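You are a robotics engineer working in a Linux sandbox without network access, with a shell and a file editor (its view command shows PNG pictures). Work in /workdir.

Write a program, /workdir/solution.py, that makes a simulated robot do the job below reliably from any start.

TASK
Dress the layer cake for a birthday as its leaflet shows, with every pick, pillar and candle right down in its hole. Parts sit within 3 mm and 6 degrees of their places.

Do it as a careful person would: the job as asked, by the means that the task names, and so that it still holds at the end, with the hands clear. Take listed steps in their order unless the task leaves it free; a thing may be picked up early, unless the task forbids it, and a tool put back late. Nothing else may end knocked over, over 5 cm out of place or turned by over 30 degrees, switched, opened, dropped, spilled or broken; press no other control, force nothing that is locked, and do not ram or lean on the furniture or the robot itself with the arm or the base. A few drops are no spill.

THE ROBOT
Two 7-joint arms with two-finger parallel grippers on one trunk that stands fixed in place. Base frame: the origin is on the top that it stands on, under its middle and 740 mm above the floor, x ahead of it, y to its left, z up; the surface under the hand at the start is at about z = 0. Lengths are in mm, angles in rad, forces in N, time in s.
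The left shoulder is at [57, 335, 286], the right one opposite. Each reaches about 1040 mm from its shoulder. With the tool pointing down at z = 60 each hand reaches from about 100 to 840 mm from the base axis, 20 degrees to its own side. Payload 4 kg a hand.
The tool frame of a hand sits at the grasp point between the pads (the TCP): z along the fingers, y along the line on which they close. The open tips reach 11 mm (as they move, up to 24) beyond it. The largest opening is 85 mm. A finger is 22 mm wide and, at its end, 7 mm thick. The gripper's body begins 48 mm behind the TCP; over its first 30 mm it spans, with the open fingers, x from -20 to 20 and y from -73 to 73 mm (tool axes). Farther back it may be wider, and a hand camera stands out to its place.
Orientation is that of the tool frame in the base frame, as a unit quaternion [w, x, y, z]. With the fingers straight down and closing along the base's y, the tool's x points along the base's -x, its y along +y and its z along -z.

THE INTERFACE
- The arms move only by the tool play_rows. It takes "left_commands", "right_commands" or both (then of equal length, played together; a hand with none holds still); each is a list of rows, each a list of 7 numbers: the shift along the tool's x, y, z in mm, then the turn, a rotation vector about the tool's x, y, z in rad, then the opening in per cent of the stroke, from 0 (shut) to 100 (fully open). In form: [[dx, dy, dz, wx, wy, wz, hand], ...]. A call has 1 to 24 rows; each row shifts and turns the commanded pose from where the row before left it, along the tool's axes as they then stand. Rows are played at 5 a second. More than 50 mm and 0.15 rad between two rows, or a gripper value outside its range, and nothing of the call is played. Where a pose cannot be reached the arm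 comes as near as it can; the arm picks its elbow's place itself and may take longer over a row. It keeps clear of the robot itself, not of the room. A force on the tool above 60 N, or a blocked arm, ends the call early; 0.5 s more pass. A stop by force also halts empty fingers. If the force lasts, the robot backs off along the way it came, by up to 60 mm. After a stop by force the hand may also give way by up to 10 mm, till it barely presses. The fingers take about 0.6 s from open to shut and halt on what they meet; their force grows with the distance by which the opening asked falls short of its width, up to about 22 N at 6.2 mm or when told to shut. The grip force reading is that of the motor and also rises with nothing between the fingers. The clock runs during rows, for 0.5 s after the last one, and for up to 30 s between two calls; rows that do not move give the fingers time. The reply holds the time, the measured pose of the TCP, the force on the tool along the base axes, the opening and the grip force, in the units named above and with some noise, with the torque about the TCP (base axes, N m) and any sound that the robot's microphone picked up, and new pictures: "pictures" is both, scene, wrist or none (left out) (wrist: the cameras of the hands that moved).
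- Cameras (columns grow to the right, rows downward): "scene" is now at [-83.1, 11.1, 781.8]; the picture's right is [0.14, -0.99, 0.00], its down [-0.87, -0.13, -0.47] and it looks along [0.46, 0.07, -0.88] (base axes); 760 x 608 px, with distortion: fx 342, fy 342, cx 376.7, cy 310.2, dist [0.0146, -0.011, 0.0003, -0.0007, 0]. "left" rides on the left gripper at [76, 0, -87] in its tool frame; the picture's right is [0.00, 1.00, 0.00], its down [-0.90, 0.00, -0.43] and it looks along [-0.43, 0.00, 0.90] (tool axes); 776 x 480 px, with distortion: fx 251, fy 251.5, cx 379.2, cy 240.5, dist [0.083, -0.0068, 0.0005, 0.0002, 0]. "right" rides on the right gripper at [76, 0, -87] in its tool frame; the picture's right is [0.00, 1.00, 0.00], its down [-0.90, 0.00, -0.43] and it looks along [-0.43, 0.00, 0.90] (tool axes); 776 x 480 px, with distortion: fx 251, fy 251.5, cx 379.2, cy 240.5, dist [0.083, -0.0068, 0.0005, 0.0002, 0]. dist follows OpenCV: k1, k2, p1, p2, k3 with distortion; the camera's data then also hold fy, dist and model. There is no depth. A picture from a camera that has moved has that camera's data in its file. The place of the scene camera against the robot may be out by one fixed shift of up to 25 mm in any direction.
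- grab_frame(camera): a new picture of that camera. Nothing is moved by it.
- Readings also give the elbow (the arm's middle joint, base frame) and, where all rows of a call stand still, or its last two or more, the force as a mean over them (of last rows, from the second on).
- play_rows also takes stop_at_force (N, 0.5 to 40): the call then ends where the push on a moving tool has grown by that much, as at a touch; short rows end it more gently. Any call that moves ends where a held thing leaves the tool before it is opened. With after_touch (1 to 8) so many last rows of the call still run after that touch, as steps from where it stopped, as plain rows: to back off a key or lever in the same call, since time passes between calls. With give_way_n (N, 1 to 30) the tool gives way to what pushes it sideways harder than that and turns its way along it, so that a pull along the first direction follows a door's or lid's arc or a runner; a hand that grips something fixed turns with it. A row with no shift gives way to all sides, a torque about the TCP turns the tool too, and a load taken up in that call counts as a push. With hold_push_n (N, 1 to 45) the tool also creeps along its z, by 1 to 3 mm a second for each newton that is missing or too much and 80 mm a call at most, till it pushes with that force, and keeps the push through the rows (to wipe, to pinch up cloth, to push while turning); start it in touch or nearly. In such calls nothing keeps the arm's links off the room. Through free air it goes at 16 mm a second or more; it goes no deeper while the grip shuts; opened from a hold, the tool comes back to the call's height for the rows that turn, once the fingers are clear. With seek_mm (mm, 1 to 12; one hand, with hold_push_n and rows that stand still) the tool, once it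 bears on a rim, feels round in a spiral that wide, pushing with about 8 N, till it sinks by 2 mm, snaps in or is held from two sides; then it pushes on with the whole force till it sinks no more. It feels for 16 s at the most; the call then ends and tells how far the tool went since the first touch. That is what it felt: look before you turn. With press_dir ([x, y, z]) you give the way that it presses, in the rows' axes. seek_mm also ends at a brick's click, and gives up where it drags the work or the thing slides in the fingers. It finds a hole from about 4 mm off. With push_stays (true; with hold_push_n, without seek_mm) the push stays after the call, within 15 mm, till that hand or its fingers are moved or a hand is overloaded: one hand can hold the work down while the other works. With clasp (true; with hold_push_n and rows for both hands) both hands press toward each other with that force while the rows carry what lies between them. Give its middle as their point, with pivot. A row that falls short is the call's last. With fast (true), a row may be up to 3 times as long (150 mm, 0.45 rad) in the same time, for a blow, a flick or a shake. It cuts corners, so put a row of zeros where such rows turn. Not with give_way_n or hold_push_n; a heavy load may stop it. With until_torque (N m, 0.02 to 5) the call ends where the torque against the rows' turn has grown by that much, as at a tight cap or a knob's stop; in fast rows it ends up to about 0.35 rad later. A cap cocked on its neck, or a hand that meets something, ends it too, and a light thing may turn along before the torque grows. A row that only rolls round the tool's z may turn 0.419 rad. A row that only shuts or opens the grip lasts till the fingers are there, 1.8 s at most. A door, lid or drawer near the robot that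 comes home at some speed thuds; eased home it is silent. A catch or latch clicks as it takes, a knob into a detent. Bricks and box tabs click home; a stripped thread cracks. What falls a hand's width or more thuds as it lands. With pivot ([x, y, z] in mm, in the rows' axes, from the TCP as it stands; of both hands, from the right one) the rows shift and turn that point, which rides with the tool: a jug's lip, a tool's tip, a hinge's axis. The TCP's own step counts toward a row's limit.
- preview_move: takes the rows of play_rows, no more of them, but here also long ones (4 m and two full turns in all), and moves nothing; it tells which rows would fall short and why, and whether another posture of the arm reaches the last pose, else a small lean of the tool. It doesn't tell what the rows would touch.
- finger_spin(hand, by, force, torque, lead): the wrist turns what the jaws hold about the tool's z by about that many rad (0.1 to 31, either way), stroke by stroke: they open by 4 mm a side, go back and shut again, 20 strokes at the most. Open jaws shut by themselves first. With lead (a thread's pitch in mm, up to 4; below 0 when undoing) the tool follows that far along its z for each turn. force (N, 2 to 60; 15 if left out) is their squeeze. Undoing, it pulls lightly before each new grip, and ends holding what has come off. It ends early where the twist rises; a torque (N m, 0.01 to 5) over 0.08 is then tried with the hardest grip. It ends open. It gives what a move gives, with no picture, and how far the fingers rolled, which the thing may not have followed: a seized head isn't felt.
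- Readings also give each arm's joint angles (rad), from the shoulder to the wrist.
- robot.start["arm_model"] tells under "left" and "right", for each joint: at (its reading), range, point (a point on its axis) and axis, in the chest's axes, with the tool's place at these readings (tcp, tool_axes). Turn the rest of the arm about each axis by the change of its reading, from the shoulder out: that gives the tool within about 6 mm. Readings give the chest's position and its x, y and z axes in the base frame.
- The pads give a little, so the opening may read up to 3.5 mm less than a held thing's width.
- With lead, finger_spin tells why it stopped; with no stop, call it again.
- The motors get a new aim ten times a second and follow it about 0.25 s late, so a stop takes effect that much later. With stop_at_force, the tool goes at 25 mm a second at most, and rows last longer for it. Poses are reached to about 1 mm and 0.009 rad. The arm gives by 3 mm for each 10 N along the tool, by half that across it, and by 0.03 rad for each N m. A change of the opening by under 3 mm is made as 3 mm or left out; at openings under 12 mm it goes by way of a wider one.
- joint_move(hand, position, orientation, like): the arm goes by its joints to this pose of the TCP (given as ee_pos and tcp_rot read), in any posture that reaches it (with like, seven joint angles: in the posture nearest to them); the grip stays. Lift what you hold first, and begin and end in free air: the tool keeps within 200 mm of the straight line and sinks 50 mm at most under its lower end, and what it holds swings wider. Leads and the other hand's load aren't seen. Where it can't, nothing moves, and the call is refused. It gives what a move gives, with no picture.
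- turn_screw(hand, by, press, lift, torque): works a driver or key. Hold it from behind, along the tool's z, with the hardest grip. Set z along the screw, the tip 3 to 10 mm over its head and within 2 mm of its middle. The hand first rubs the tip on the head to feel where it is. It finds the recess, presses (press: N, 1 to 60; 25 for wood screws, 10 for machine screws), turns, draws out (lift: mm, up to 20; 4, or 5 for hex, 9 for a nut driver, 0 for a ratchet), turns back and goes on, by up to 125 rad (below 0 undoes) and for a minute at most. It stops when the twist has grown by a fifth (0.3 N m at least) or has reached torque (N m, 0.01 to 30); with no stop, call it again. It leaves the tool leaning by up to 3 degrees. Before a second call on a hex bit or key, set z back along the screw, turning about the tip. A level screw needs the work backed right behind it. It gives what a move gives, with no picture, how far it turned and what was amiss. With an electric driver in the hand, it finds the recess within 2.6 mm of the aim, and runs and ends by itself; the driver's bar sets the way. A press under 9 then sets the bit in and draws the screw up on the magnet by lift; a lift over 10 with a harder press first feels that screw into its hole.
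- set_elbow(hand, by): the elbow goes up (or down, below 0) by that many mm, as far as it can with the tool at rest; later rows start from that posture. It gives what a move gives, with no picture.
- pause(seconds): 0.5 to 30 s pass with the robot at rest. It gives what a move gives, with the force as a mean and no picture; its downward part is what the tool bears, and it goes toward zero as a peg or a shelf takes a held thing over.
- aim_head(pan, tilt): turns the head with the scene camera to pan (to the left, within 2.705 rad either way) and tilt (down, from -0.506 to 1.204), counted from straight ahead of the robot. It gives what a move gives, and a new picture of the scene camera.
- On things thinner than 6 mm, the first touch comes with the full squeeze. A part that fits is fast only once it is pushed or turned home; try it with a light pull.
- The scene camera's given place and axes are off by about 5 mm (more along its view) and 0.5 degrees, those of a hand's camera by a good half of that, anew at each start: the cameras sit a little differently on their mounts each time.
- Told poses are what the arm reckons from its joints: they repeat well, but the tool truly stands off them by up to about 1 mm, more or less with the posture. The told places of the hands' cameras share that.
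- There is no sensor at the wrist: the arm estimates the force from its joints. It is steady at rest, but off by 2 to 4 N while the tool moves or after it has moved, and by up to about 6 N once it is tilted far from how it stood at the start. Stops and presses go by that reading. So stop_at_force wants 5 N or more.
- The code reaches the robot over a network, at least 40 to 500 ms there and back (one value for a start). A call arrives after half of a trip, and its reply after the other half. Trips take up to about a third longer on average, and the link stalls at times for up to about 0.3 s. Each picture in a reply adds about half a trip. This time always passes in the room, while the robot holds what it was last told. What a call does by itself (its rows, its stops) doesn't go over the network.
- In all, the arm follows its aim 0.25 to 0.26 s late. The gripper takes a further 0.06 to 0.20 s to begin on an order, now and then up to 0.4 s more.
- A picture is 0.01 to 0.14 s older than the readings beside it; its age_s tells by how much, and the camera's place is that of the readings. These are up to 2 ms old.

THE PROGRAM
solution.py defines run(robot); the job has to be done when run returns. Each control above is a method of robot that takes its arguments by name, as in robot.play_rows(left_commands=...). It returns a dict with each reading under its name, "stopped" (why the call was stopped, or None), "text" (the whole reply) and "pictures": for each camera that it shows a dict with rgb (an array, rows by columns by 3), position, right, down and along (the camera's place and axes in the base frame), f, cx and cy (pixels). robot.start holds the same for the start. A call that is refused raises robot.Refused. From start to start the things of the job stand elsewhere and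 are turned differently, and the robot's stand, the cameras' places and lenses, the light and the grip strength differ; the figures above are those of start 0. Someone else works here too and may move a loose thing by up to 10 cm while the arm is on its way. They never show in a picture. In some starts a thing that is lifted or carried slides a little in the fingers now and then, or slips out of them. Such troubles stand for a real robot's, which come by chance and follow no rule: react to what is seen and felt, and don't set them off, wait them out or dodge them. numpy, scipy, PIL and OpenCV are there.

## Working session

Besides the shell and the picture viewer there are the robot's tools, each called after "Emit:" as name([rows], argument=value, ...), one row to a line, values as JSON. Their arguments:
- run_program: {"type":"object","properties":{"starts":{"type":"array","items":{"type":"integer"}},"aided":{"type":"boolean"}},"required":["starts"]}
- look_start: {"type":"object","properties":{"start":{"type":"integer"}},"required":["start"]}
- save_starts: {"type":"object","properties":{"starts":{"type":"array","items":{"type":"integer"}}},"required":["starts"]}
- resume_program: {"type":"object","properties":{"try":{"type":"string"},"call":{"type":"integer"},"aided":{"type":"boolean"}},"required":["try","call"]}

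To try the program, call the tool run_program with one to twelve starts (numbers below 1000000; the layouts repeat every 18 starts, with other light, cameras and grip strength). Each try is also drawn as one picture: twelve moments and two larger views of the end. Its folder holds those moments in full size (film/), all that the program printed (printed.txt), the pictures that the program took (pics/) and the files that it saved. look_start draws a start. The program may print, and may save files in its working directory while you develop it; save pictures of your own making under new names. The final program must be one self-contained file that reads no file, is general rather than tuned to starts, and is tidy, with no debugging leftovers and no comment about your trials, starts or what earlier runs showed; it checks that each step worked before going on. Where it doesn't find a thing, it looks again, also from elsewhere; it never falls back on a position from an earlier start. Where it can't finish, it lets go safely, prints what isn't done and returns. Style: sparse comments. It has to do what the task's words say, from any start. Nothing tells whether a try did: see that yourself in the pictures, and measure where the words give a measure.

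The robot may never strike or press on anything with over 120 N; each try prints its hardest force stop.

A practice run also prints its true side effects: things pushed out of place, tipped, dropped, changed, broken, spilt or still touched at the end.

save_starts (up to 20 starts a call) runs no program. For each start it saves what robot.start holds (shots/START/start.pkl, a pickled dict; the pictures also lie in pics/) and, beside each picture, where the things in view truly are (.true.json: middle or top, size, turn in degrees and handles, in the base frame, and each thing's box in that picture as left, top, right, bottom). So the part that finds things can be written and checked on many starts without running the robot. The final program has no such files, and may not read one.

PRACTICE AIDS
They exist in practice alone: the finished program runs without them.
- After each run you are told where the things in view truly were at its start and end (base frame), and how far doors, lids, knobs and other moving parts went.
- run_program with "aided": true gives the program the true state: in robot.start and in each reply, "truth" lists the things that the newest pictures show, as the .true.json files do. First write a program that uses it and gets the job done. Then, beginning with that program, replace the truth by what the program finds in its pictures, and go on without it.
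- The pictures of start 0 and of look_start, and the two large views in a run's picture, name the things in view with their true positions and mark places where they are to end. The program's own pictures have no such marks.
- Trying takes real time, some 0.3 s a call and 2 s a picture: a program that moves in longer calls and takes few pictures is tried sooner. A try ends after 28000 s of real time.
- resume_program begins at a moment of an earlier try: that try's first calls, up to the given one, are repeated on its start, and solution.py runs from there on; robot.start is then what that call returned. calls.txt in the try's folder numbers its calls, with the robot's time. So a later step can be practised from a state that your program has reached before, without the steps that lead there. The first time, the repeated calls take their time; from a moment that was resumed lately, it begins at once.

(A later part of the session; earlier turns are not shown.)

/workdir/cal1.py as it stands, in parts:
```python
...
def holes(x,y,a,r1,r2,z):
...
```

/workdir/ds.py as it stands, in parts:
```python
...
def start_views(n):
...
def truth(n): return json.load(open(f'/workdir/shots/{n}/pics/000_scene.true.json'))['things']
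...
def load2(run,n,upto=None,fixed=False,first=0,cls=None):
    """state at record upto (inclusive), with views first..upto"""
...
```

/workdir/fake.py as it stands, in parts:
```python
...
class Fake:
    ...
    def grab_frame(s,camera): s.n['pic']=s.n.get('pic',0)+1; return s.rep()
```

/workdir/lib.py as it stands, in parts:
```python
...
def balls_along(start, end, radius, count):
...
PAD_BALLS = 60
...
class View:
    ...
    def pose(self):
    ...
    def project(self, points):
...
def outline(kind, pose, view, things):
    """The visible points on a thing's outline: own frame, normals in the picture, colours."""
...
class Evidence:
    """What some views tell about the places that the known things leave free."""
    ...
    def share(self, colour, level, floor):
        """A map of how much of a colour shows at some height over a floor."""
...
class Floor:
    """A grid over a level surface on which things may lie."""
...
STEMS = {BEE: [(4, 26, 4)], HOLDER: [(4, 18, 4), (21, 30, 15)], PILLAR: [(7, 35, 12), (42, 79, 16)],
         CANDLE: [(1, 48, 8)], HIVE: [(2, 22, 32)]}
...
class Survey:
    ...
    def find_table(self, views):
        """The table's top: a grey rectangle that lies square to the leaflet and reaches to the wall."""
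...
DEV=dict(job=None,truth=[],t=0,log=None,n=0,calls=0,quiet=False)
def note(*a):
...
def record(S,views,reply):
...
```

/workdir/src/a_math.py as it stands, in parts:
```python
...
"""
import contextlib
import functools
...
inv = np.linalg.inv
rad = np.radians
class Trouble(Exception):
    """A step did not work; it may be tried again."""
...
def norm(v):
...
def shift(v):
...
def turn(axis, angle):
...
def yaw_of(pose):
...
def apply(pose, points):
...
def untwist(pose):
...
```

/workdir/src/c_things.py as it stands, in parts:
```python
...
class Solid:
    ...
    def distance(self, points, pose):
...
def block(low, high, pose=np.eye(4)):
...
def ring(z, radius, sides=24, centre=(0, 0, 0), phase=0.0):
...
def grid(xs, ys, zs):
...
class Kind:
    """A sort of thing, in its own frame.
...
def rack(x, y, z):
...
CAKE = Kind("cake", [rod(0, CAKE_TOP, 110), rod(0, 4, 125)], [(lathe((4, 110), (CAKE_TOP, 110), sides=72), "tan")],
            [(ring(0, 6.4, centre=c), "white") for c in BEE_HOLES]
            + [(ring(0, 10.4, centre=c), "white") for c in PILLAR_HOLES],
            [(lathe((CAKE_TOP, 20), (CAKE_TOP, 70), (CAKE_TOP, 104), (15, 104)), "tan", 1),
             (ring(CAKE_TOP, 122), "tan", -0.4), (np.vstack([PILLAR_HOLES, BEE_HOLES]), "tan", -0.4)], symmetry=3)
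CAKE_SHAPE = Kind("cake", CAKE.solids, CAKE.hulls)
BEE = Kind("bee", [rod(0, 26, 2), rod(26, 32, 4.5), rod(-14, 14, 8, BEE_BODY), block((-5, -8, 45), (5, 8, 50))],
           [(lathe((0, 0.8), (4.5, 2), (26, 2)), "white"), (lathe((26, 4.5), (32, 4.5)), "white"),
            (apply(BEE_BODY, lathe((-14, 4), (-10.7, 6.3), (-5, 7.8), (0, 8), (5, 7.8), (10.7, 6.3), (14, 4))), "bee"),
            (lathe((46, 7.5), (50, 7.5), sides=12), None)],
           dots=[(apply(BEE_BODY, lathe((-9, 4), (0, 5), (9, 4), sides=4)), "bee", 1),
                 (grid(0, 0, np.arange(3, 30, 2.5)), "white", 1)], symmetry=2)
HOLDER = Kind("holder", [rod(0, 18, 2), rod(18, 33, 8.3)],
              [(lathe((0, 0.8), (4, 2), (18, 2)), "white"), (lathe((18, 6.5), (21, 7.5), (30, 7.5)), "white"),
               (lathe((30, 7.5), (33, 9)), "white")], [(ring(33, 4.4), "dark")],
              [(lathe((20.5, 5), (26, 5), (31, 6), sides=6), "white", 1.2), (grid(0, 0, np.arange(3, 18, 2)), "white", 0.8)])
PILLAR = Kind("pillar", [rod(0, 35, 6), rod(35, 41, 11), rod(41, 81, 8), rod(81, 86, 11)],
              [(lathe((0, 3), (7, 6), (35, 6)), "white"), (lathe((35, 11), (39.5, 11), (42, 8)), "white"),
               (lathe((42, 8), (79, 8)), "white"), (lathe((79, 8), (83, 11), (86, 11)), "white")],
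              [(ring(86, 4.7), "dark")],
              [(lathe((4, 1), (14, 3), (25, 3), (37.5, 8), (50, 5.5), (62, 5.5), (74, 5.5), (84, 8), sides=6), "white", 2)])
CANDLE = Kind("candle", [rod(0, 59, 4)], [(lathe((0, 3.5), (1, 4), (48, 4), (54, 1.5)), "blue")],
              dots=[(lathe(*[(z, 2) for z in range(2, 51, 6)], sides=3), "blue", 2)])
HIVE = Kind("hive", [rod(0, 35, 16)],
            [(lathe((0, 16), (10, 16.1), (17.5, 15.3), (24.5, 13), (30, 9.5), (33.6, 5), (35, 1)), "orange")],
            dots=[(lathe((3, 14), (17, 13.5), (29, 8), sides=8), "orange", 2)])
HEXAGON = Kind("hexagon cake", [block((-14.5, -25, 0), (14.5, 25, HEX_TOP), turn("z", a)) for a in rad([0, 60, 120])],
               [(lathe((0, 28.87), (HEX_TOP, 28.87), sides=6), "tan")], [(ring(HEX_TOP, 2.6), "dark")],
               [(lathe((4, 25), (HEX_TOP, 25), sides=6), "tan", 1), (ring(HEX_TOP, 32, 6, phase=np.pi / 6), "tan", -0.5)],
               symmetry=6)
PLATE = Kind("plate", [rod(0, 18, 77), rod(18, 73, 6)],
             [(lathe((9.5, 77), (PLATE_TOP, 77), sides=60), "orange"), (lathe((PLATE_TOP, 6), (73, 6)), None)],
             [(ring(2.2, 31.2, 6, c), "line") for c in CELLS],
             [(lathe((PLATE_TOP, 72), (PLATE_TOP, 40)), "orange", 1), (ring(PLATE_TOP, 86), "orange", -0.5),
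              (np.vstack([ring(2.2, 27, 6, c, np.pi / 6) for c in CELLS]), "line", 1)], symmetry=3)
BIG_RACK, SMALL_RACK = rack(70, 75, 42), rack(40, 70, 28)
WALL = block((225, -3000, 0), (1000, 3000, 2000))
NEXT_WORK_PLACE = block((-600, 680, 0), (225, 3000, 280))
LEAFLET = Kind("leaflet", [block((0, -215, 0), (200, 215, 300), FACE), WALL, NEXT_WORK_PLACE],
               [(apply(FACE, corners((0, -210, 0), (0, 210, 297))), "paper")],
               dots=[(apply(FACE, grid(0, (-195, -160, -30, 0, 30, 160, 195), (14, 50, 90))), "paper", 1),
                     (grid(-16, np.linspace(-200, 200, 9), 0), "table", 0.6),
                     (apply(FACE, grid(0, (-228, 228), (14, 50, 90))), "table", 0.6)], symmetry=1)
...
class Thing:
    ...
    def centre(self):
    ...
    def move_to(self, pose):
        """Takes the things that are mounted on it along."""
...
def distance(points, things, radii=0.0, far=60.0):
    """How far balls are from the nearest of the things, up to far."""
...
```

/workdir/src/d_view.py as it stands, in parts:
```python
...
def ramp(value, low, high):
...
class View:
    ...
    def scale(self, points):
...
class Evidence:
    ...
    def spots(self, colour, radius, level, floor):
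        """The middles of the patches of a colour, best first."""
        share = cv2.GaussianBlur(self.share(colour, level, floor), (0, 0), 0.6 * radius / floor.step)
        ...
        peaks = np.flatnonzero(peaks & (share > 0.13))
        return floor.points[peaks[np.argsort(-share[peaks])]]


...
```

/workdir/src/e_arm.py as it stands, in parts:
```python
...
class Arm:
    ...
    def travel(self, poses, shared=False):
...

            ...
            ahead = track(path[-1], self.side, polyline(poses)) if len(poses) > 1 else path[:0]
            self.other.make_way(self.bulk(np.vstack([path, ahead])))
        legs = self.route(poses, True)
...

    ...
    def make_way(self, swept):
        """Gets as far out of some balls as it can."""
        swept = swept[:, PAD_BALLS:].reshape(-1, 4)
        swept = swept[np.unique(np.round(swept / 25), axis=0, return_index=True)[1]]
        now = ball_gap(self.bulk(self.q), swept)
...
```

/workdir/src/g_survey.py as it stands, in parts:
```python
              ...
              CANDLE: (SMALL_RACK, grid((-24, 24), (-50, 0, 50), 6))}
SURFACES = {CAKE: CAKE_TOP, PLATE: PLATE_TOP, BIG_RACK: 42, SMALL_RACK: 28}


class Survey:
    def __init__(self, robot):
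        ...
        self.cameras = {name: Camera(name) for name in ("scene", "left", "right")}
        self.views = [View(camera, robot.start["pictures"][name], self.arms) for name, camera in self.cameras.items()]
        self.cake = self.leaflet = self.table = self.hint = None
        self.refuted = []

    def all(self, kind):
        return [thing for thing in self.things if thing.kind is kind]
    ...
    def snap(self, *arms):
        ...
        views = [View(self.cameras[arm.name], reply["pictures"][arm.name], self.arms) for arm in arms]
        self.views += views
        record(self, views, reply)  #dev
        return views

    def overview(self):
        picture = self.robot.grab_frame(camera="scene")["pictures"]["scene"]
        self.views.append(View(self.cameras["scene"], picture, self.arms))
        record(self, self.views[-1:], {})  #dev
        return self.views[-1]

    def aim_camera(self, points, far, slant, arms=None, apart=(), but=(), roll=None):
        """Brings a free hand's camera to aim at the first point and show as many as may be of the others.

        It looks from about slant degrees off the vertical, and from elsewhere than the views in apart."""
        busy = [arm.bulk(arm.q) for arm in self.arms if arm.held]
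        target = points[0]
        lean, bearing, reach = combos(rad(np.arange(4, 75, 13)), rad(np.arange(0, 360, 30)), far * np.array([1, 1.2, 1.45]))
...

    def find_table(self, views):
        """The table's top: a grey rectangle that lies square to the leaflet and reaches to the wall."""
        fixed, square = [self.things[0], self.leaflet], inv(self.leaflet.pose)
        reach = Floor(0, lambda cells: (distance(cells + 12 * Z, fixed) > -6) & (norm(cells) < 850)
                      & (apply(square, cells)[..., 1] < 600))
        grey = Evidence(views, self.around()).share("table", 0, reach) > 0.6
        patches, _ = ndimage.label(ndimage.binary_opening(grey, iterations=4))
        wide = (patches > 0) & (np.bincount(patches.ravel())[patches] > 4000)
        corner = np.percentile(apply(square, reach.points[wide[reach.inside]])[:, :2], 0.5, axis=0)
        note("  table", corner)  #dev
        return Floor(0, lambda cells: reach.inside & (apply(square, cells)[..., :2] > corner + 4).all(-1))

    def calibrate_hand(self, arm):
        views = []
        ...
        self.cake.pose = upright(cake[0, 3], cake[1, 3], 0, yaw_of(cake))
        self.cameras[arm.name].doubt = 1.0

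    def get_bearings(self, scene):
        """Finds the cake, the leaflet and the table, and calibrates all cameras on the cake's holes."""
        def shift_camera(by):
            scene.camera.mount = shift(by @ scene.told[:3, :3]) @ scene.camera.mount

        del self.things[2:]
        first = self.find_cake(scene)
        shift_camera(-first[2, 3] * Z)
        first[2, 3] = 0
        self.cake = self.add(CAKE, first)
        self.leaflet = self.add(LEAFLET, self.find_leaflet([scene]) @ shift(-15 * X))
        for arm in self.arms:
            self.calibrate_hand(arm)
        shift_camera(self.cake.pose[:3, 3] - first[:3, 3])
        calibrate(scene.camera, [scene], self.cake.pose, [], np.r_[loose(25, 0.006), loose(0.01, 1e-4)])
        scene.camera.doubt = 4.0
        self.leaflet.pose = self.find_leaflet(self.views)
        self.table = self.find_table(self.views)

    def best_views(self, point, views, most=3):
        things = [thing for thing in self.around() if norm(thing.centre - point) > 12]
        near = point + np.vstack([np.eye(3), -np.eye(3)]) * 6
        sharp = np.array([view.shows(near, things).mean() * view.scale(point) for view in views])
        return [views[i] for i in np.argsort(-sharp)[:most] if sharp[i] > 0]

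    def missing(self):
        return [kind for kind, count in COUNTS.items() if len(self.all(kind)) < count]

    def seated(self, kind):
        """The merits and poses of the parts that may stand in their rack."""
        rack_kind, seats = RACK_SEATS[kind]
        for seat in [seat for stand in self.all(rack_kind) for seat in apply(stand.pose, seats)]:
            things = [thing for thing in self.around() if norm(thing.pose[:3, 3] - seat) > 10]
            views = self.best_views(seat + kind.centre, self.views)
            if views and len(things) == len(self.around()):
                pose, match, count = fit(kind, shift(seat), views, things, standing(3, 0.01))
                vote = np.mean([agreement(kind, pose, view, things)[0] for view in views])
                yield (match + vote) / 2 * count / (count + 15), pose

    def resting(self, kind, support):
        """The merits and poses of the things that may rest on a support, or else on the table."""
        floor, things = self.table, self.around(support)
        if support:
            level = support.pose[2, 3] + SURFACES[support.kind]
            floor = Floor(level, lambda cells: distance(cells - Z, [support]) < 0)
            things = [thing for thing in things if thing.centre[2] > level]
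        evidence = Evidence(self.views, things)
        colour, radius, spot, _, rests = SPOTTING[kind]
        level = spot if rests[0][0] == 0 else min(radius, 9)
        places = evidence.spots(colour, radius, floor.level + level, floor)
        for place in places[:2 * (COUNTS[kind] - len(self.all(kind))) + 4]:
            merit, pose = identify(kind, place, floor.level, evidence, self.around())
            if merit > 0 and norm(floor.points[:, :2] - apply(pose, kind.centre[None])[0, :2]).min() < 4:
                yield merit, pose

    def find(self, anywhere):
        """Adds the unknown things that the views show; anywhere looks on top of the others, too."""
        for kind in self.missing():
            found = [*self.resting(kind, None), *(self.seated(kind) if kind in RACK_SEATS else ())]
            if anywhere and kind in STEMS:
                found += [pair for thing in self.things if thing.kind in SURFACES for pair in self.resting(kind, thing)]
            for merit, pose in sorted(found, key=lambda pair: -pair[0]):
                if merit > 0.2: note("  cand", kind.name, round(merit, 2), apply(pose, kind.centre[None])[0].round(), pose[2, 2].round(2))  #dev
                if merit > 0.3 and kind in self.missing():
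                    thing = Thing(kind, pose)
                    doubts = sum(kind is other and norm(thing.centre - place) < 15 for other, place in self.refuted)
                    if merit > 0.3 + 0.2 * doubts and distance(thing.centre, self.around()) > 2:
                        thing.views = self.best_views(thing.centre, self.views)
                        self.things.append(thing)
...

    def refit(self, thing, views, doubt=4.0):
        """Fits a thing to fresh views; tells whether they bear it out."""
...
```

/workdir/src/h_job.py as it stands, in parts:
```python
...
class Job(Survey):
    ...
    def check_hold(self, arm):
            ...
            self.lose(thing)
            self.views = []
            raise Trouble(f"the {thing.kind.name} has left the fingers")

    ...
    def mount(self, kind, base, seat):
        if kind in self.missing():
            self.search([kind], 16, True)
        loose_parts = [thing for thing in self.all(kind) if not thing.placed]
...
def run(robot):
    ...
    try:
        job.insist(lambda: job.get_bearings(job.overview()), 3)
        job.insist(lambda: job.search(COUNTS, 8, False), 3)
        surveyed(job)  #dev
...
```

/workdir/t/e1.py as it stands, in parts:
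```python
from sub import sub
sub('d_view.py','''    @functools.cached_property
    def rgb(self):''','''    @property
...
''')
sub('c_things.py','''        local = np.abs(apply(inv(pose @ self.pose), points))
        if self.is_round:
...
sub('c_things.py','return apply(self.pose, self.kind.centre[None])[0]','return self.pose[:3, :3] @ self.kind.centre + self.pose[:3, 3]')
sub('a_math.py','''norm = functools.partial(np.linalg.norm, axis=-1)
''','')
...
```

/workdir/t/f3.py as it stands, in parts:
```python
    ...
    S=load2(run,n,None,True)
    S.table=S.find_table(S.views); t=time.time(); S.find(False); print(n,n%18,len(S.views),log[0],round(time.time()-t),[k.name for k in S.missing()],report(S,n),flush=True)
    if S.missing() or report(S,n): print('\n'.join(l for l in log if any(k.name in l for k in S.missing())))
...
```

View /workdir/v/a.png

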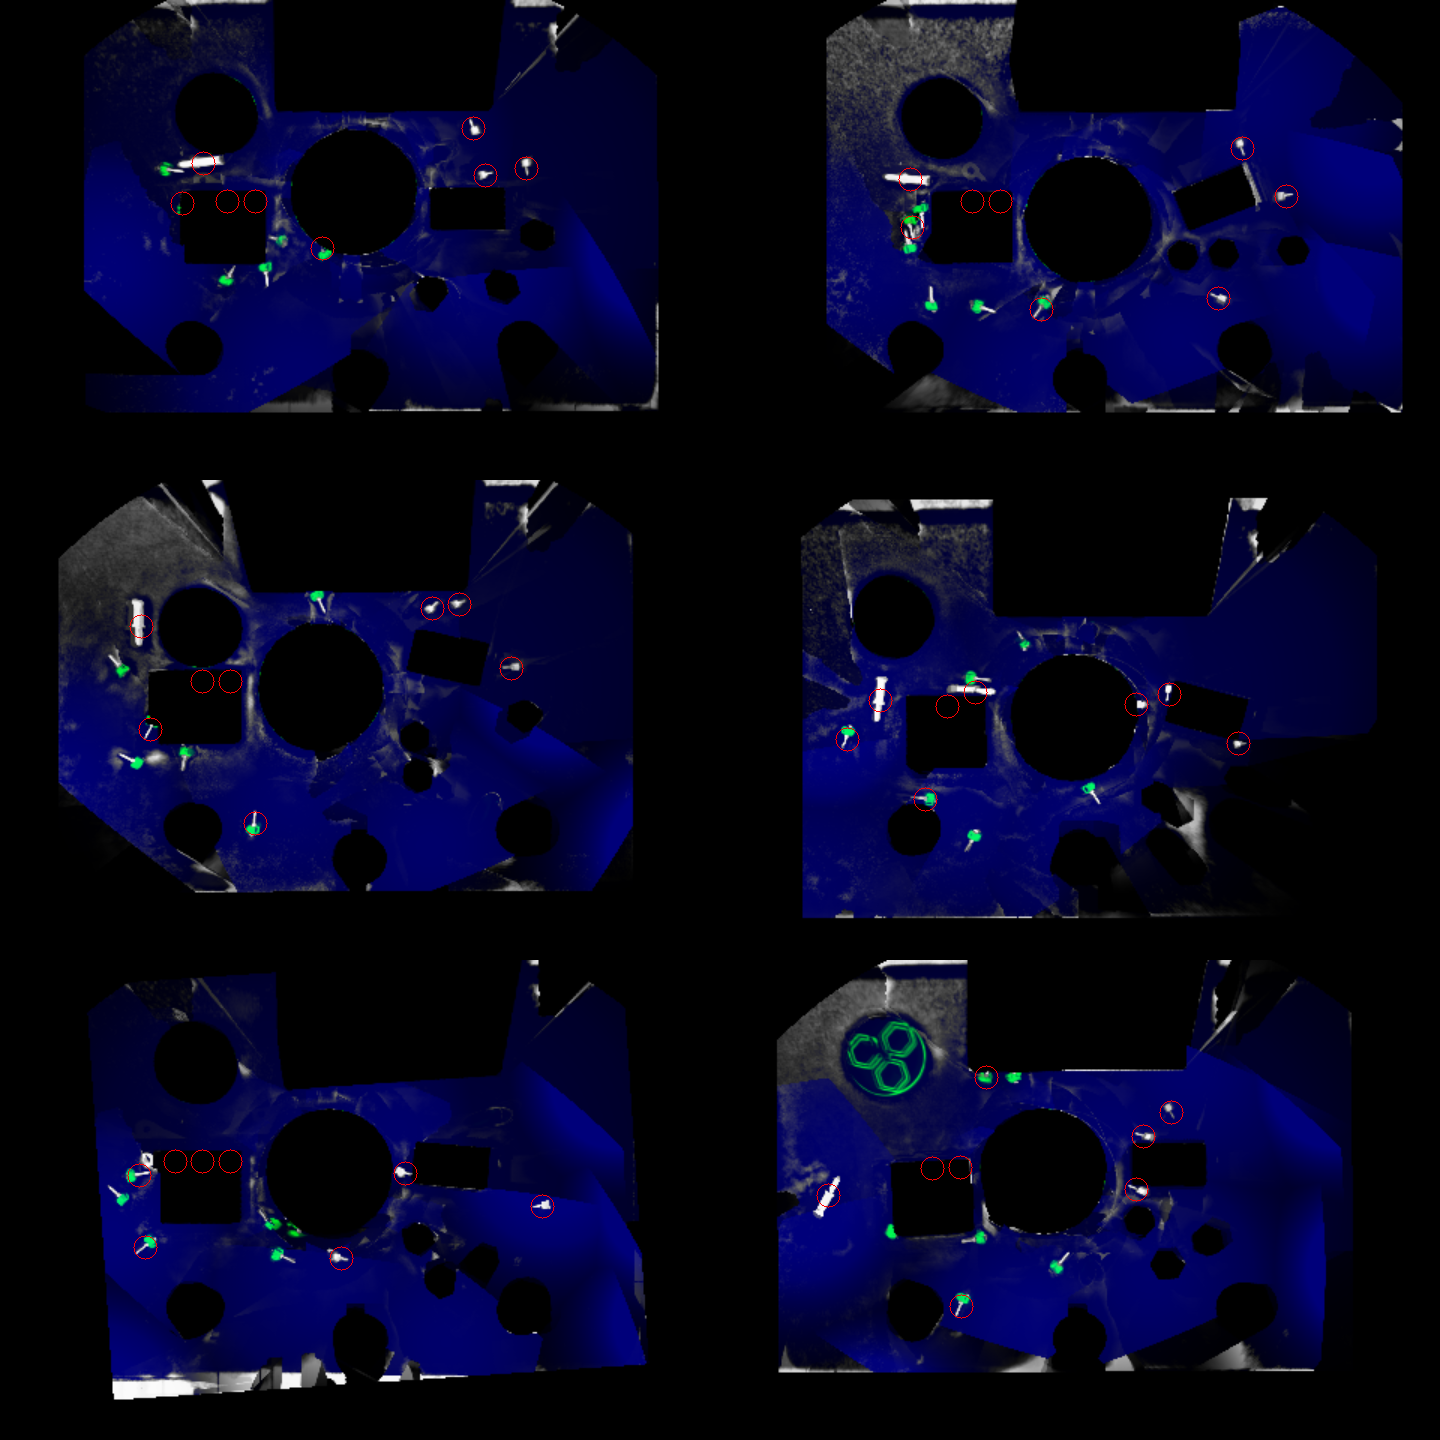

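```bash
cd /workdir/t; cat > f6.py <<'EOF'
from ds import *
import sys
lib.DEV['quiet']=True
ims=[]
for n in map(int,sys.argv[2:]):
    S=load2(sys.argv[1],n,None,False)
    L=S.leaflet.pose; print(n,L[:3,3],np.degrees(yaw_of(L)).round(1),S.cake.pose[:2,3])
    v=S.views[3]; im=v.raw.copy()
    p,_,_=outline(LEAFLET,L,v,[])
    for a in v.project(apply(L,p)): cv2.circle(im,tuple(a.round().astype(int).tolist()),1,(255,0,0),-1)
    S.table=S.find_table(S.views); e=(S.table.inside^ndimage.binary_erosion(S.table.inside))[S.table.inside]
    for a in v.project(S.table.points[e]): cv2.circle(im,tuple(a.round().astype(int).tolist()),0,(0,255,0),-1)
    ims.append(im[90:,40:-40])
cv2.imwrite('/workdir/v/a.png',np.vstack([np.hstack(ims[i:i+2]) for i in range(0,len(ims),2)])[...,::-1])
EOF
python f6.py 011 59 60 61 63
```

```text
59 [490.17 -45.24   0.8 ] 0.2 [284.57  10.56]
60 [522.71 -80.93   0.21] -0.4 [334.9  -39.46]
61 [517.85 -67.1    0.86] 3.9 [334.77  60.01]
63 [ 530.56 -139.08    1.1 ] 0.4 [334.72 -40.49]
```

View /workdir/v/a.png

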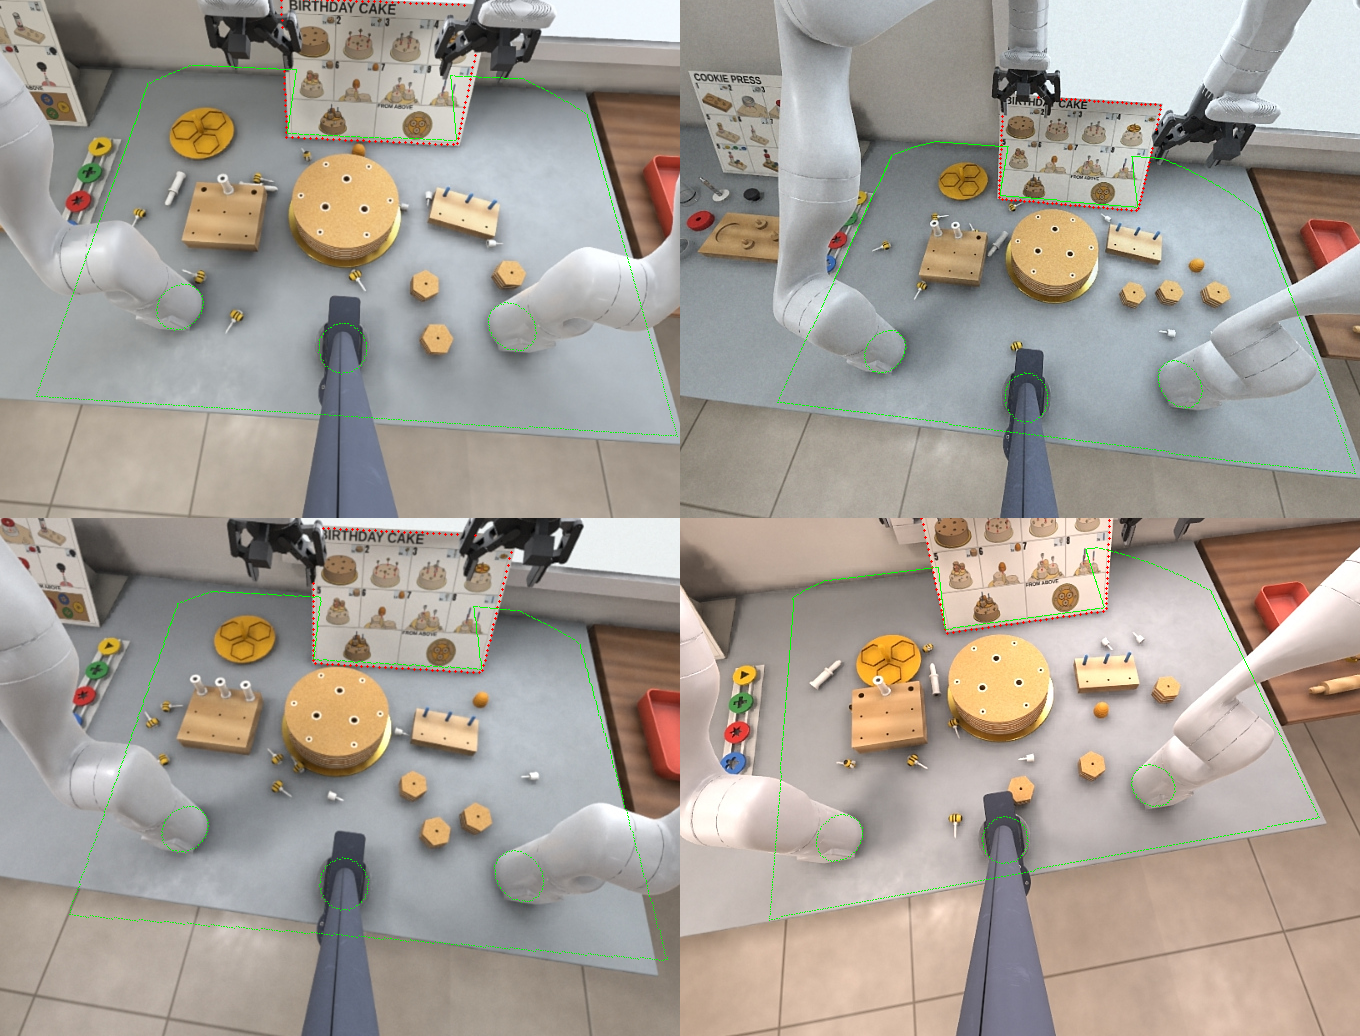

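```bash
cd /workdir/t; cat > f7.py <<'EOF'
from ds import *
lib.DEV['quiet']=True
for n in range(18):
    v=start_views(n)[0]; c=truth(n)[0]
    reach=Floor(0,lambda cells:(norm(cells)<900))
    grey=Evidence([v],[]).share('table',0,reach)>0.6
    patches,_=ndimage.label(ndimage.binary_opening(grey,iterations=4)); wide=(patches>0)&(np.bincount(patches.ravel())[patches]>4000)
    P=reach.points[wide[reach.inside]][:,:2]
    r=cv2.minAreaRect(P[P[:,1]<c['centre'][1]+530].astype(np.float32))
    T=np.array([t['centre'] for t in truth(n)])-c['centre']
    print(n,c['centre'][:2],c['yaw'],np.percentile(P,[.3,99.7],axis=0).ravel()-np.tile(c['centre'][:2],2),round(r[2]),T.min(0)[:2],T.max(0)[:2])
EOF
python f7.py
```

```text
0 [335.0, 60.0] -90.0 [-574. -618.  413.  648.] 0 [-189. -406.] [225. 464.]
1 [343.0, 59.0] -90.0 [-468. -608.  399.  646.] 90 [-245. -390.] [178. 325.]
2 [373.0, 11.0] -88.0 [-606. -644.  372.  538.] 13 [-194. -362.] [156. 344.]
3 [321.0, -16.0] -95.0 [-551. -656.  388.  442.] 15 [-180. -412.] [197. 356.]
4 [345.0, 77.0] 180.0 [-467.   -623.    391.    334.98] 0 [-272. -404.] [166. 360.]
5 [285.0, 10.0] -90.0 [-530. -619.  427.  701.] 90 [-261. -340.] [197. 456.]
6 [335.0, -40.0] -90.0 [-434.63 -638.    407.    646.  ] 90 [-172. -404.] [242. 468.]
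7 [335.0, 60.0] -90.0 [-574. -624.  419.  648.] 90 [-220. -424.] [214. 382.]
8 [337.0, 72.0] -90.0 [-579. -642.  396.  636.] 0 [-269. -328.] [228. 431.]
9 [335.0, -40.0] -90.0 [-580. -608.  407.  748.] 0 [-244. -379.] [141. 402.]
10 [287.0, 15.0] -91.0 [-529. -621.  398.  690.] 90 [-212. -373.] [264. 421.]
11 [335.0, 160.0] -90.0 [-583. -613.  395.  248.] 90 [-220. -395.] [226. 373.]
12 [279.0, 88.0] -135.0 [-536. -790.  469.  617.] 90 [-392. -287.] [364. 313.]
13 [339.0, -11.0] -90.0 [-545. -655.  382.  506.] 13 [-186. -421.] [189. 386.]
14 [335.0, -40.0] -90.0 [-583. -611.  413.  751.] 0 [-193. -380.] [140. 402.]
15 [335.0, 110.0] -90.0 [-511. -623.  416.  601.] 90 [-118. -380.] [222. 326.]
16 [336.0, 65.0] -88.0 [-557. -629.  394.  643.] 0 [-188. -373.] [247. 404.]
17 [335.0, 10.0] -90.0 [-577. -628.  401.  698.] 90 [-251. -334.] [222. 391.]
```

```bash
cd /workdir; cat > t/e2.py <<'EOF'
from sub import sub
s=open('/workdir/src/g_survey.py').read()
def between(a,b,new):
    global s
    i=s.index(a); j=s.index(b,i); s=s[:i]+new+s[j:]
between('        self.views = [View(camera','    def all(','''        self.views = [View(camera, robot.start["pictures"][name], self.arms) for name, camera in self.cameras.items()]
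        self.cake = self.leaflet = self.table = self.last_seen = None
        self.refuted = []

''')
between('        self.views += views\n','    def aim_camera','''        record(self, views, reply)  #dev
        return views

    def overview(self):
        reply = self.robot.grab_frame(camera="scene")
        view = View(self.cameras["scene"], reply["pictures"]["scene"], self.arms)
        record(self, [view], reply)  #dev
        return view

    def clear_sight(self):
        """Gets the hands out of the scene camera's sight of the cake."""
        for arm in self.arms:
            arm.make_way(balls_along(self.cake.centre, (-80, 0, 780), 110, 12))

''')
between('    def find_table','    def calibrate_hand','''    def find_table(self, views):
        """The work place: the table's grey top from its near, right corner to the wall and the next place."""
        fixed = [self.things[0], self.leaflet]
        reach = Floor(0, lambda cells: (distance(cells + 12 * Z, fixed) > -6) & (norm(cells) < 850))
        grey = Evidence(views, self.around()).share("table", 0, reach) > 0.6
        patches, _ = ndimage.label(ndimage.binary_opening(grey, iterations=4))
        wide = (patches > 0) & (np.bincount(patches.ravel())[patches] > 4000)
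        corner = np.percentile(reach.points[wide[reach.inside]], 0.5, axis=0)
        note("  table", corner, corner - self.cake.pose[:3, 3])  #dev
        self.add(NEXT_PLACE, shift(corner))
        return Floor(0, lambda cells: reach.inside & ((cells > corner + 12) & (cells < corner + WORK_PLACE))[..., :2].all(-1))

''')
between('''        self.cameras[arm.name].doubt = 1.0''','    def best_views','''        self.cameras[arm.name].doubt = 1.0
        self.views += views

    def get_bearings(self):
        """Finds the cake, the leaflet and the table, and calibrates all cameras on the cake's holes."""
        def shift_camera(by):
            scene.camera.mount = shift(by @ scene.told[:3, :3]) @ scene.camera.mount

        if self.cake:
            self.clear_sight()
        scene = self.overview()
        self.things[2:], self.views = [], [scene]
        first = self.find_cake(scene)
        shift_camera(-first[2, 3] * Z)
        first[2, 3] = 0
        self.cake = self.add(CAKE, first)
        self.leaflet = self.add(LEAFLET, self.find_leaflet([scene]) @ shift(-15 * X))
        for arm in self.arms:
            self.calibrate_hand(arm)
        shift_camera(self.cake.pose[:3, 3] - first[:3, 3])
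        calibrate(scene.camera, [scene], self.cake.pose, [], np.r_[loose(25, 0.006), loose(0.01, 1e-4)])
        scene.camera.doubt = 4.0
        self.clear_sight()
        self.views.append(self.overview())
        if self.track_cake(self.views[-1]):
            raise Trouble("the cake was moved while it was measured")
        self.leaflet.pose = self.find_leaflet(self.views)
        self.table = self.find_table(self.views)

    def track_cake(self, view):
        """Follows the cake, with all that is on it, if a view shows that it was moved; tells whether so."""
        def judge(pose):
            self.cake.move_to(pose)
            pose, match, count = fit(CAKE, pose, [view], self.around(self.cake), standing(5))
            return pose, match * count / (count + 30)

        old = self.cake.pose
        best = stayed = judge(old)
        if stayed[1] < 0.6:
            steps = np.arange(-120, 121, 5.0)
            poses = shift(grid(steps, steps, 0)) @ old
            pose = poses[Evidence([view], self.things[:1]).vote(CAKE.dots[:2], poses).argmax()]
            pose = fit(CAKE_SHAPE, pose, [view], self.things[:1], standing(10), spans=(8, 6, 4, 3))[0]
            best = max((judge(pose @ turn("z", yaw)) for yaw in rad(np.arange(-60, 60, 5.0))), key=lambda pair: pair[1])
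        pose = best[0] if best[1] > stayed[1] + 0.08 else stayed[0]
        change = untwist(inv(old) @ pose)
        moved = best[1] > 0.3 and (norm(change[:3]) > 3 or abs(change[5]) > 0.04)
        note("  cake %.2f %.2f" % (stayed[1], best[1]), change[:3], np.degrees(change[5]).round(1), "MOVED" * int(moved))  #dev
        self.cake.move_to(pose if moved else old)
        return moved

''')
between('    def seated(','    def refit(','''    def seated(self, kind):
        """The parts that may stand in their rack."""
        rack_kind, seats = RACK_SEATS[kind]
        for seat in [seat for stand in self.all(rack_kind) for seat in apply(stand.pose, seats)]:
            things = [thing for thing in self.around() if norm(thing.pose[:3, 3] - seat) > 10]
            views = self.best_views(seat + kind.centre, self.views)
            if views and len(things) == len(self.around()):
                pose, match, count = fit(kind, shift(seat), views, things, standing(3, 0.01))
                vote = np.mean([agreement(kind, pose, view, things)[0] for view in views])
                yield Lead(kind, seat + kind.centre + 20 * Z, vote, (match + vote) / 2 * count / (count + 15), pose)

    def resting(self, kind, support, fresh):
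        """The things that may rest on a support, or else on the table; those in the fresh views are judged."""
        floor, things = self.table, self.around(support)
        if support:
            level = support.pose[2, 3] + SURFACES[support.kind]
            floor = Floor(level, lambda cells: distance(cells - Z, [support]) < 0)
            things = [thing for thing in things if thing.centre[2] > level]
        evidence = Evidence(self.views, things)
        colour, radius, spot, _, rests = SPOTTING[kind]
        level = floor.level + (spot if rests[0][0] == 0 else min(radius, 9))
        found = []
        for place, strength in evidence.spots(colour, radius, level, floor)[:2 * COUNTS[kind] + 5]:
            sharp = evidence.sharpness(place + ring(0, radius / 2, 6)).mean(1)
            merit, pose = 0, None
            if sharp[-fresh:].max() > min(0.75, 12 / radius) and distance(place, found) > 1:
                merit, pose = identify(kind, place, floor.level, evidence, self.around())
                if merit > 0 and norm(floor.points[:, :2] - Thing(kind, pose).centre[:2]).min() > 4:
                    merit = 0
                found += [Thing(kind, pose)] * int(merit > 0.55)
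            yield Lead(kind, place, strength * (0.3 if sharp.max() > 1 else 1), merit, pose)

    def find(self, anywhere, fresh):
        """Adds the unknown things that the last, fresh views show; returns the leads that want a closer look."""
        open_leads = []
        for tier in ((PLATE, BIG_RACK), (SMALL_RACK, HEXAGON, HIVE), (BEE,), (PILLAR, HOLDER, CANDLE)):
            leads = []
            for kind in [kind for kind in tier if kind in self.missing()]:
                supports = [thing for thing in self.things if anywhere and kind in STEMS and thing.kind in SURFACES]
                leads += [lead for support in [None] + supports for lead in self.resting(kind, support, fresh)]
                leads += self.seated(kind) if kind in RACK_SEATS else []
            for lead in sorted(leads, key=lambda lead: -lead.merit):
                thing = Thing(lead.kind, lead.pose)
                doubts = sum(lead.kind is kind and norm(lead.place - place) < 25 for kind, place in self.refuted)
                if lead.merit > 0.2: note("  cand", lead.kind.name, round(lead.merit, 2), thing.centre.round(), lead.pose[2, 2].round(2))  #dev
                if lead.merit > 0.36 + 0.15 * doubts and lead.kind in self.missing() and distance(thing.centre, self.around()) > 2:
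                    thing.views = self.best_views(thing.centre, self.views)
                    self.things.append(thing)
            open_leads += leads
        return [lead for lead in open_leads
                if lead.kind in self.missing() and lead.strength > 0 and distance(lead.place, self.around()) > 0]

    def explore(self, leads, tried):
        """Looks at the most promising place: one with a lead, or one that no view shows well."""
        points = self.table.points[::7] + 8 * Z
        points = points[distance(points, self.around()) > 5]
        weight = 1e-4 + np.exp(-(Evidence(self.views, self.around()).sharpness(points).max(0) / 0.45) ** 2)
        points = np.vstack([points] + [lead.place for lead in leads])
        weight = np.append(weight, [600 * (lead.strength + lead.merit) ** 2 for lead in leads])
        known = np.array([thing.centre for thing in self.things if thing.kind in COUNTS or thing is self.cake])
        weight /= (1 + (norm(points[:, None] - known).min(1) / 220) ** 4) * (1 + (norm(points) / 620) ** 8)
        if self.last_seen is not None:
            weight /= 1 + (norm(points[:, :2] - self.last_seen[:2]) / 130) ** 3
        for place in tried:
            weight *= 0.15 + 0.85 * ramp(norm(points - place), 20, 80)
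        points = points[self.arms[0].random.choice(len(points), 300, p=weight / weight.sum())]
        apart = norm(points[:, None] - points)
        best = ((apart < 130).sum(1) + (apart < 10).sum(1)).argmax()
        tried.append(points[best])
        earlier = [view for view in self.views[-6:] if view.scale(points[best]) > 0.9]
        note("  explore", points[best].round(), [(lead.kind.name, *lead.place[:2].round().astype(int).tolist(), round(float(lead.strength), 2)) for lead in leads if lead.strength > 0.2])  #dev
        return self.look(np.vstack([points[best], points[apart[best] < 200][:40]]), 200, 10, apart=earlier)

    def search(self, kinds, looks, anywhere):
        """Looks round till all things of some kinds are known; tells whether they are."""
        tried, fresh = [], len(self.views)
        while True:
            leads = self.find(anywhere, fresh)
            if not set(kinds) & set(self.missing()) or len(tried) >= looks:
                return not set(kinds) & set(self.missing())
            with contextlib.suppress(NoWay):
                view = self.explore(leads, tried)
                scene = self.overview()
                self.review(view, scene)
                self.views += [scene, view] if len(tried) % 4 == 0 or not self.views else [view]
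            fresh = 1

    def lose(self, thing):
        """Forgets a thing, and the pictures that may show it where it no longer is."""
        note("  lost", thing.kind.name, thing.centre)  #dev
        self.things.remove(thing)
        self.refuted.append((thing.kind, thing.centre))
        self.last_seen, self.views = thing.centre, []

    def review(self, view, scene):
        """Forgets the loose things that a view shows to be gone."""
        if self.track_cake(scene):
            self.views = []
        for thing in self.things[:]:
            if thing.kind in COUNTS and not thing.placed and view.scale(thing.centre) > 0.7:
                vote, shown = agreement(thing.kind, thing.pose, view, self.around(thing))
                if shown > 0.7 and vote < -0.5:
                    self.lose(thing)

''')
s=s.replace('''SMALL_RACK: 28}
''','''SMALL_RACK: 28}
# A sign of a thing: its colour at some place and, once that is judged, the merit of its best pose.
Lead = collections.namedtuple("Lead", "kind place strength merit pose")
''')
open('/workdir/src/g_survey.py','w').write(s)
sub('a_math.py','import contextlib','import collections\nimport contextlib')
sub('c_things.py','''NEXT_WORK_PLACE = block((-600, 680, 0), (225, 3000, 280))
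''','''WORK_PLACE = np.array([810, 1140, 0])
NEXT_PLACE = Kind("next work place", [block((0, 1230, 0), (900, 3000, 280))])
''')
sub('c_things.py','WALL, NEXT_WORK_PLACE]','WALL]')
sub('d_view.py','''        """The middles of the patches of a colour, best first."""''','''        """The middles and strengths of the patches of a colour, best first."""''')
sub('d_view.py','''        return floor.points[peaks[np.argsort(-share[peaks])]]''','''        return [(floor.points[i] * [1, 1, 0] + level * Z, share[i]) for i in peaks[np.argsort(-share[peaks])]]''')
sub('e_arm.py','''        swept = swept[:, PAD_BALLS:].reshape(-1, 4)
''','')
sub('e_arm.py','self.other.make_way(self.bulk(np.vstack([path, ahead])))','self.other.make_way(self.bulk(np.vstack([path, ahead]))[:, PAD_BALLS:].reshape(-1, 4))')
sub('h_job.py','job.insist(lambda: job.get_bearings(job.overview()), 3)','job.insist(job.get_bearings, 4)')
sub('h_job.py','job.search(COUNTS, 8, False)','job.search(COUNTS, 14, False)')
sub('h_job.py','''            self.search([kind], 16, True)''','''            self.views = [self.overview()]
            self.search([kind], 16, True)''')
sub('h_job.py','''            self.views = []
            raise Trouble(f"the {thing.kind.name} has left''','''            raise Trouble(f"the {thing.kind.name} has left''')
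EOF
python t/e2.py; cat > x2.py <<'EOF'
_surveyed=surveyed
def surveyed(job):
    _surveyed(job); job.overview()
    for t in job.things:
        if t.kind in COUNTS: note('HAVE',t.kind.name,truth(t))
    raise Trouble('survey only')
EOF
python build.py dev x2.py; cd t; sed -i 's/S.find(False)/S.find(False,len(S.views))/' f3.py; export OPENBLAS_NUM_THREADS=1; (python f3.py 011 56 57 58 59 > o1.txt 2>&1 &  python f3.py 011 60 61 62 63 > o2.txt 2>&1; wait); cat o1.txt o2.txt | grep -v cand
```

```text
57 3 25   table [ -71. -651.    0.] [-391.36 -634.6     0.  ] 9 ['bee', 'pillar'] ['cake pillar [401.0, 340.0, 11.0] off 137 tilt 0/92', 'sugar bee [305.0, 335.0, 8.0] off 32 tilt 90/90']
```

```bash
cd /workdir/t; cat o1.txt o2.txt | tail -30
```

```text
  cand hexagon cake 0.32 [ 342. -139.   18.] 1.0
  cand bee 0.7 [165. 151.   6.] 0.16
  cand bee 0.63 [329. 443.   8.] 0.02
  cand bee 0.63 [289. 483.   8.] 0.02
  cand bee 0.57 [187. 428.   8.] -0.01
  cand bee 0.53 [241. 186.   7.] 0.17
  cand holder 0.77 [ 267. -364.    7.] 0.02
  cand holder 0.75 [163.  38.   9.] -0.01
  cand pillar 0.67 [358. 260.  50.] 1.0
  cand pillar 0.43 [357. 314.  50.] 1.0
  cand pillar 0.33 [358. 370.  50.] 1.0
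62 8 25   table [ -68. -549.    0.] [-404.31 -620.96    0.  ] 9 ['bee', 'holder'] ['candle holder [302.0, -113.0, 7.0] off 106 tilt 90/90', 'sugar bee [525.0, 187.0, 23.0] off 329 tilt 86/180']
  cand bee 0.76 [ 69. 238.   7.] 0.04
  cand bee 0.71 [155.  37.   9.] -0.01
  cand bee 0.47 [197. 208.  16.] 0.06
  cand bee 0.36 [536. 130.   7.] 0.2
  cand bee 0.32 [222. 370.  15.] -0.11
  cand holder 0.61 [ 407. -126.    8.] 0.0
  cand holder 0.5 [309. 494.  12.] -0.19
  cand holder 0.46 [ 456. -181.    9.] -0.01
  cand holder 0.45 [279. 511.  12.] -0.21
63 9 19   table [ -71. -651.    0.] [-405.72 -610.51    0.  ] 9 ['hexagon cake', 'hive', 'pillar', 'holder'] ['cake pillar [449.0, 362.0, 11.0] off 178 tilt 0/91', 'hexagon cake [91.0, -47.0, 18.0] off 414 tilt 0/0', 'candle holder [434.0, -402.0, 8.0] off 429 tilt 90/90', 'hexagon cake [119.0, -204.0, 18.0] off 264 tilt 0/0', 'birthday candle [364.0, -296.0, 36.0] off 4 tilt 0/0', 'candle holder [422.0, -322.0, 8.0] off 363 tilt 90/90', 'sugar bee [331.0, 299.0, 9.0] off 2 tilt 86/70', 'sugar bee [476.0, 115.0, 19.0] off 4 tilt 137/135']
  cand hexagon cake 0.62 [ 272. -420.   18.] 1.0
  cand hexagon cake 0.33 [ 351. -267.   18.] 1.0
  cand pillar 0.74 [392. 110.  10.] -0.02
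  cand pillar 0.7 [392. 111.  11.] -0.02
  cand holder 0.68 [160. -71.   8.] 0.01
  cand pillar 0.65 [355. 216.  50.] 1.0
  cand holder 0.58 [384. 108.  13.] -0.25
  cand holder 0.5 [411. 110.  12.] -0.21
```

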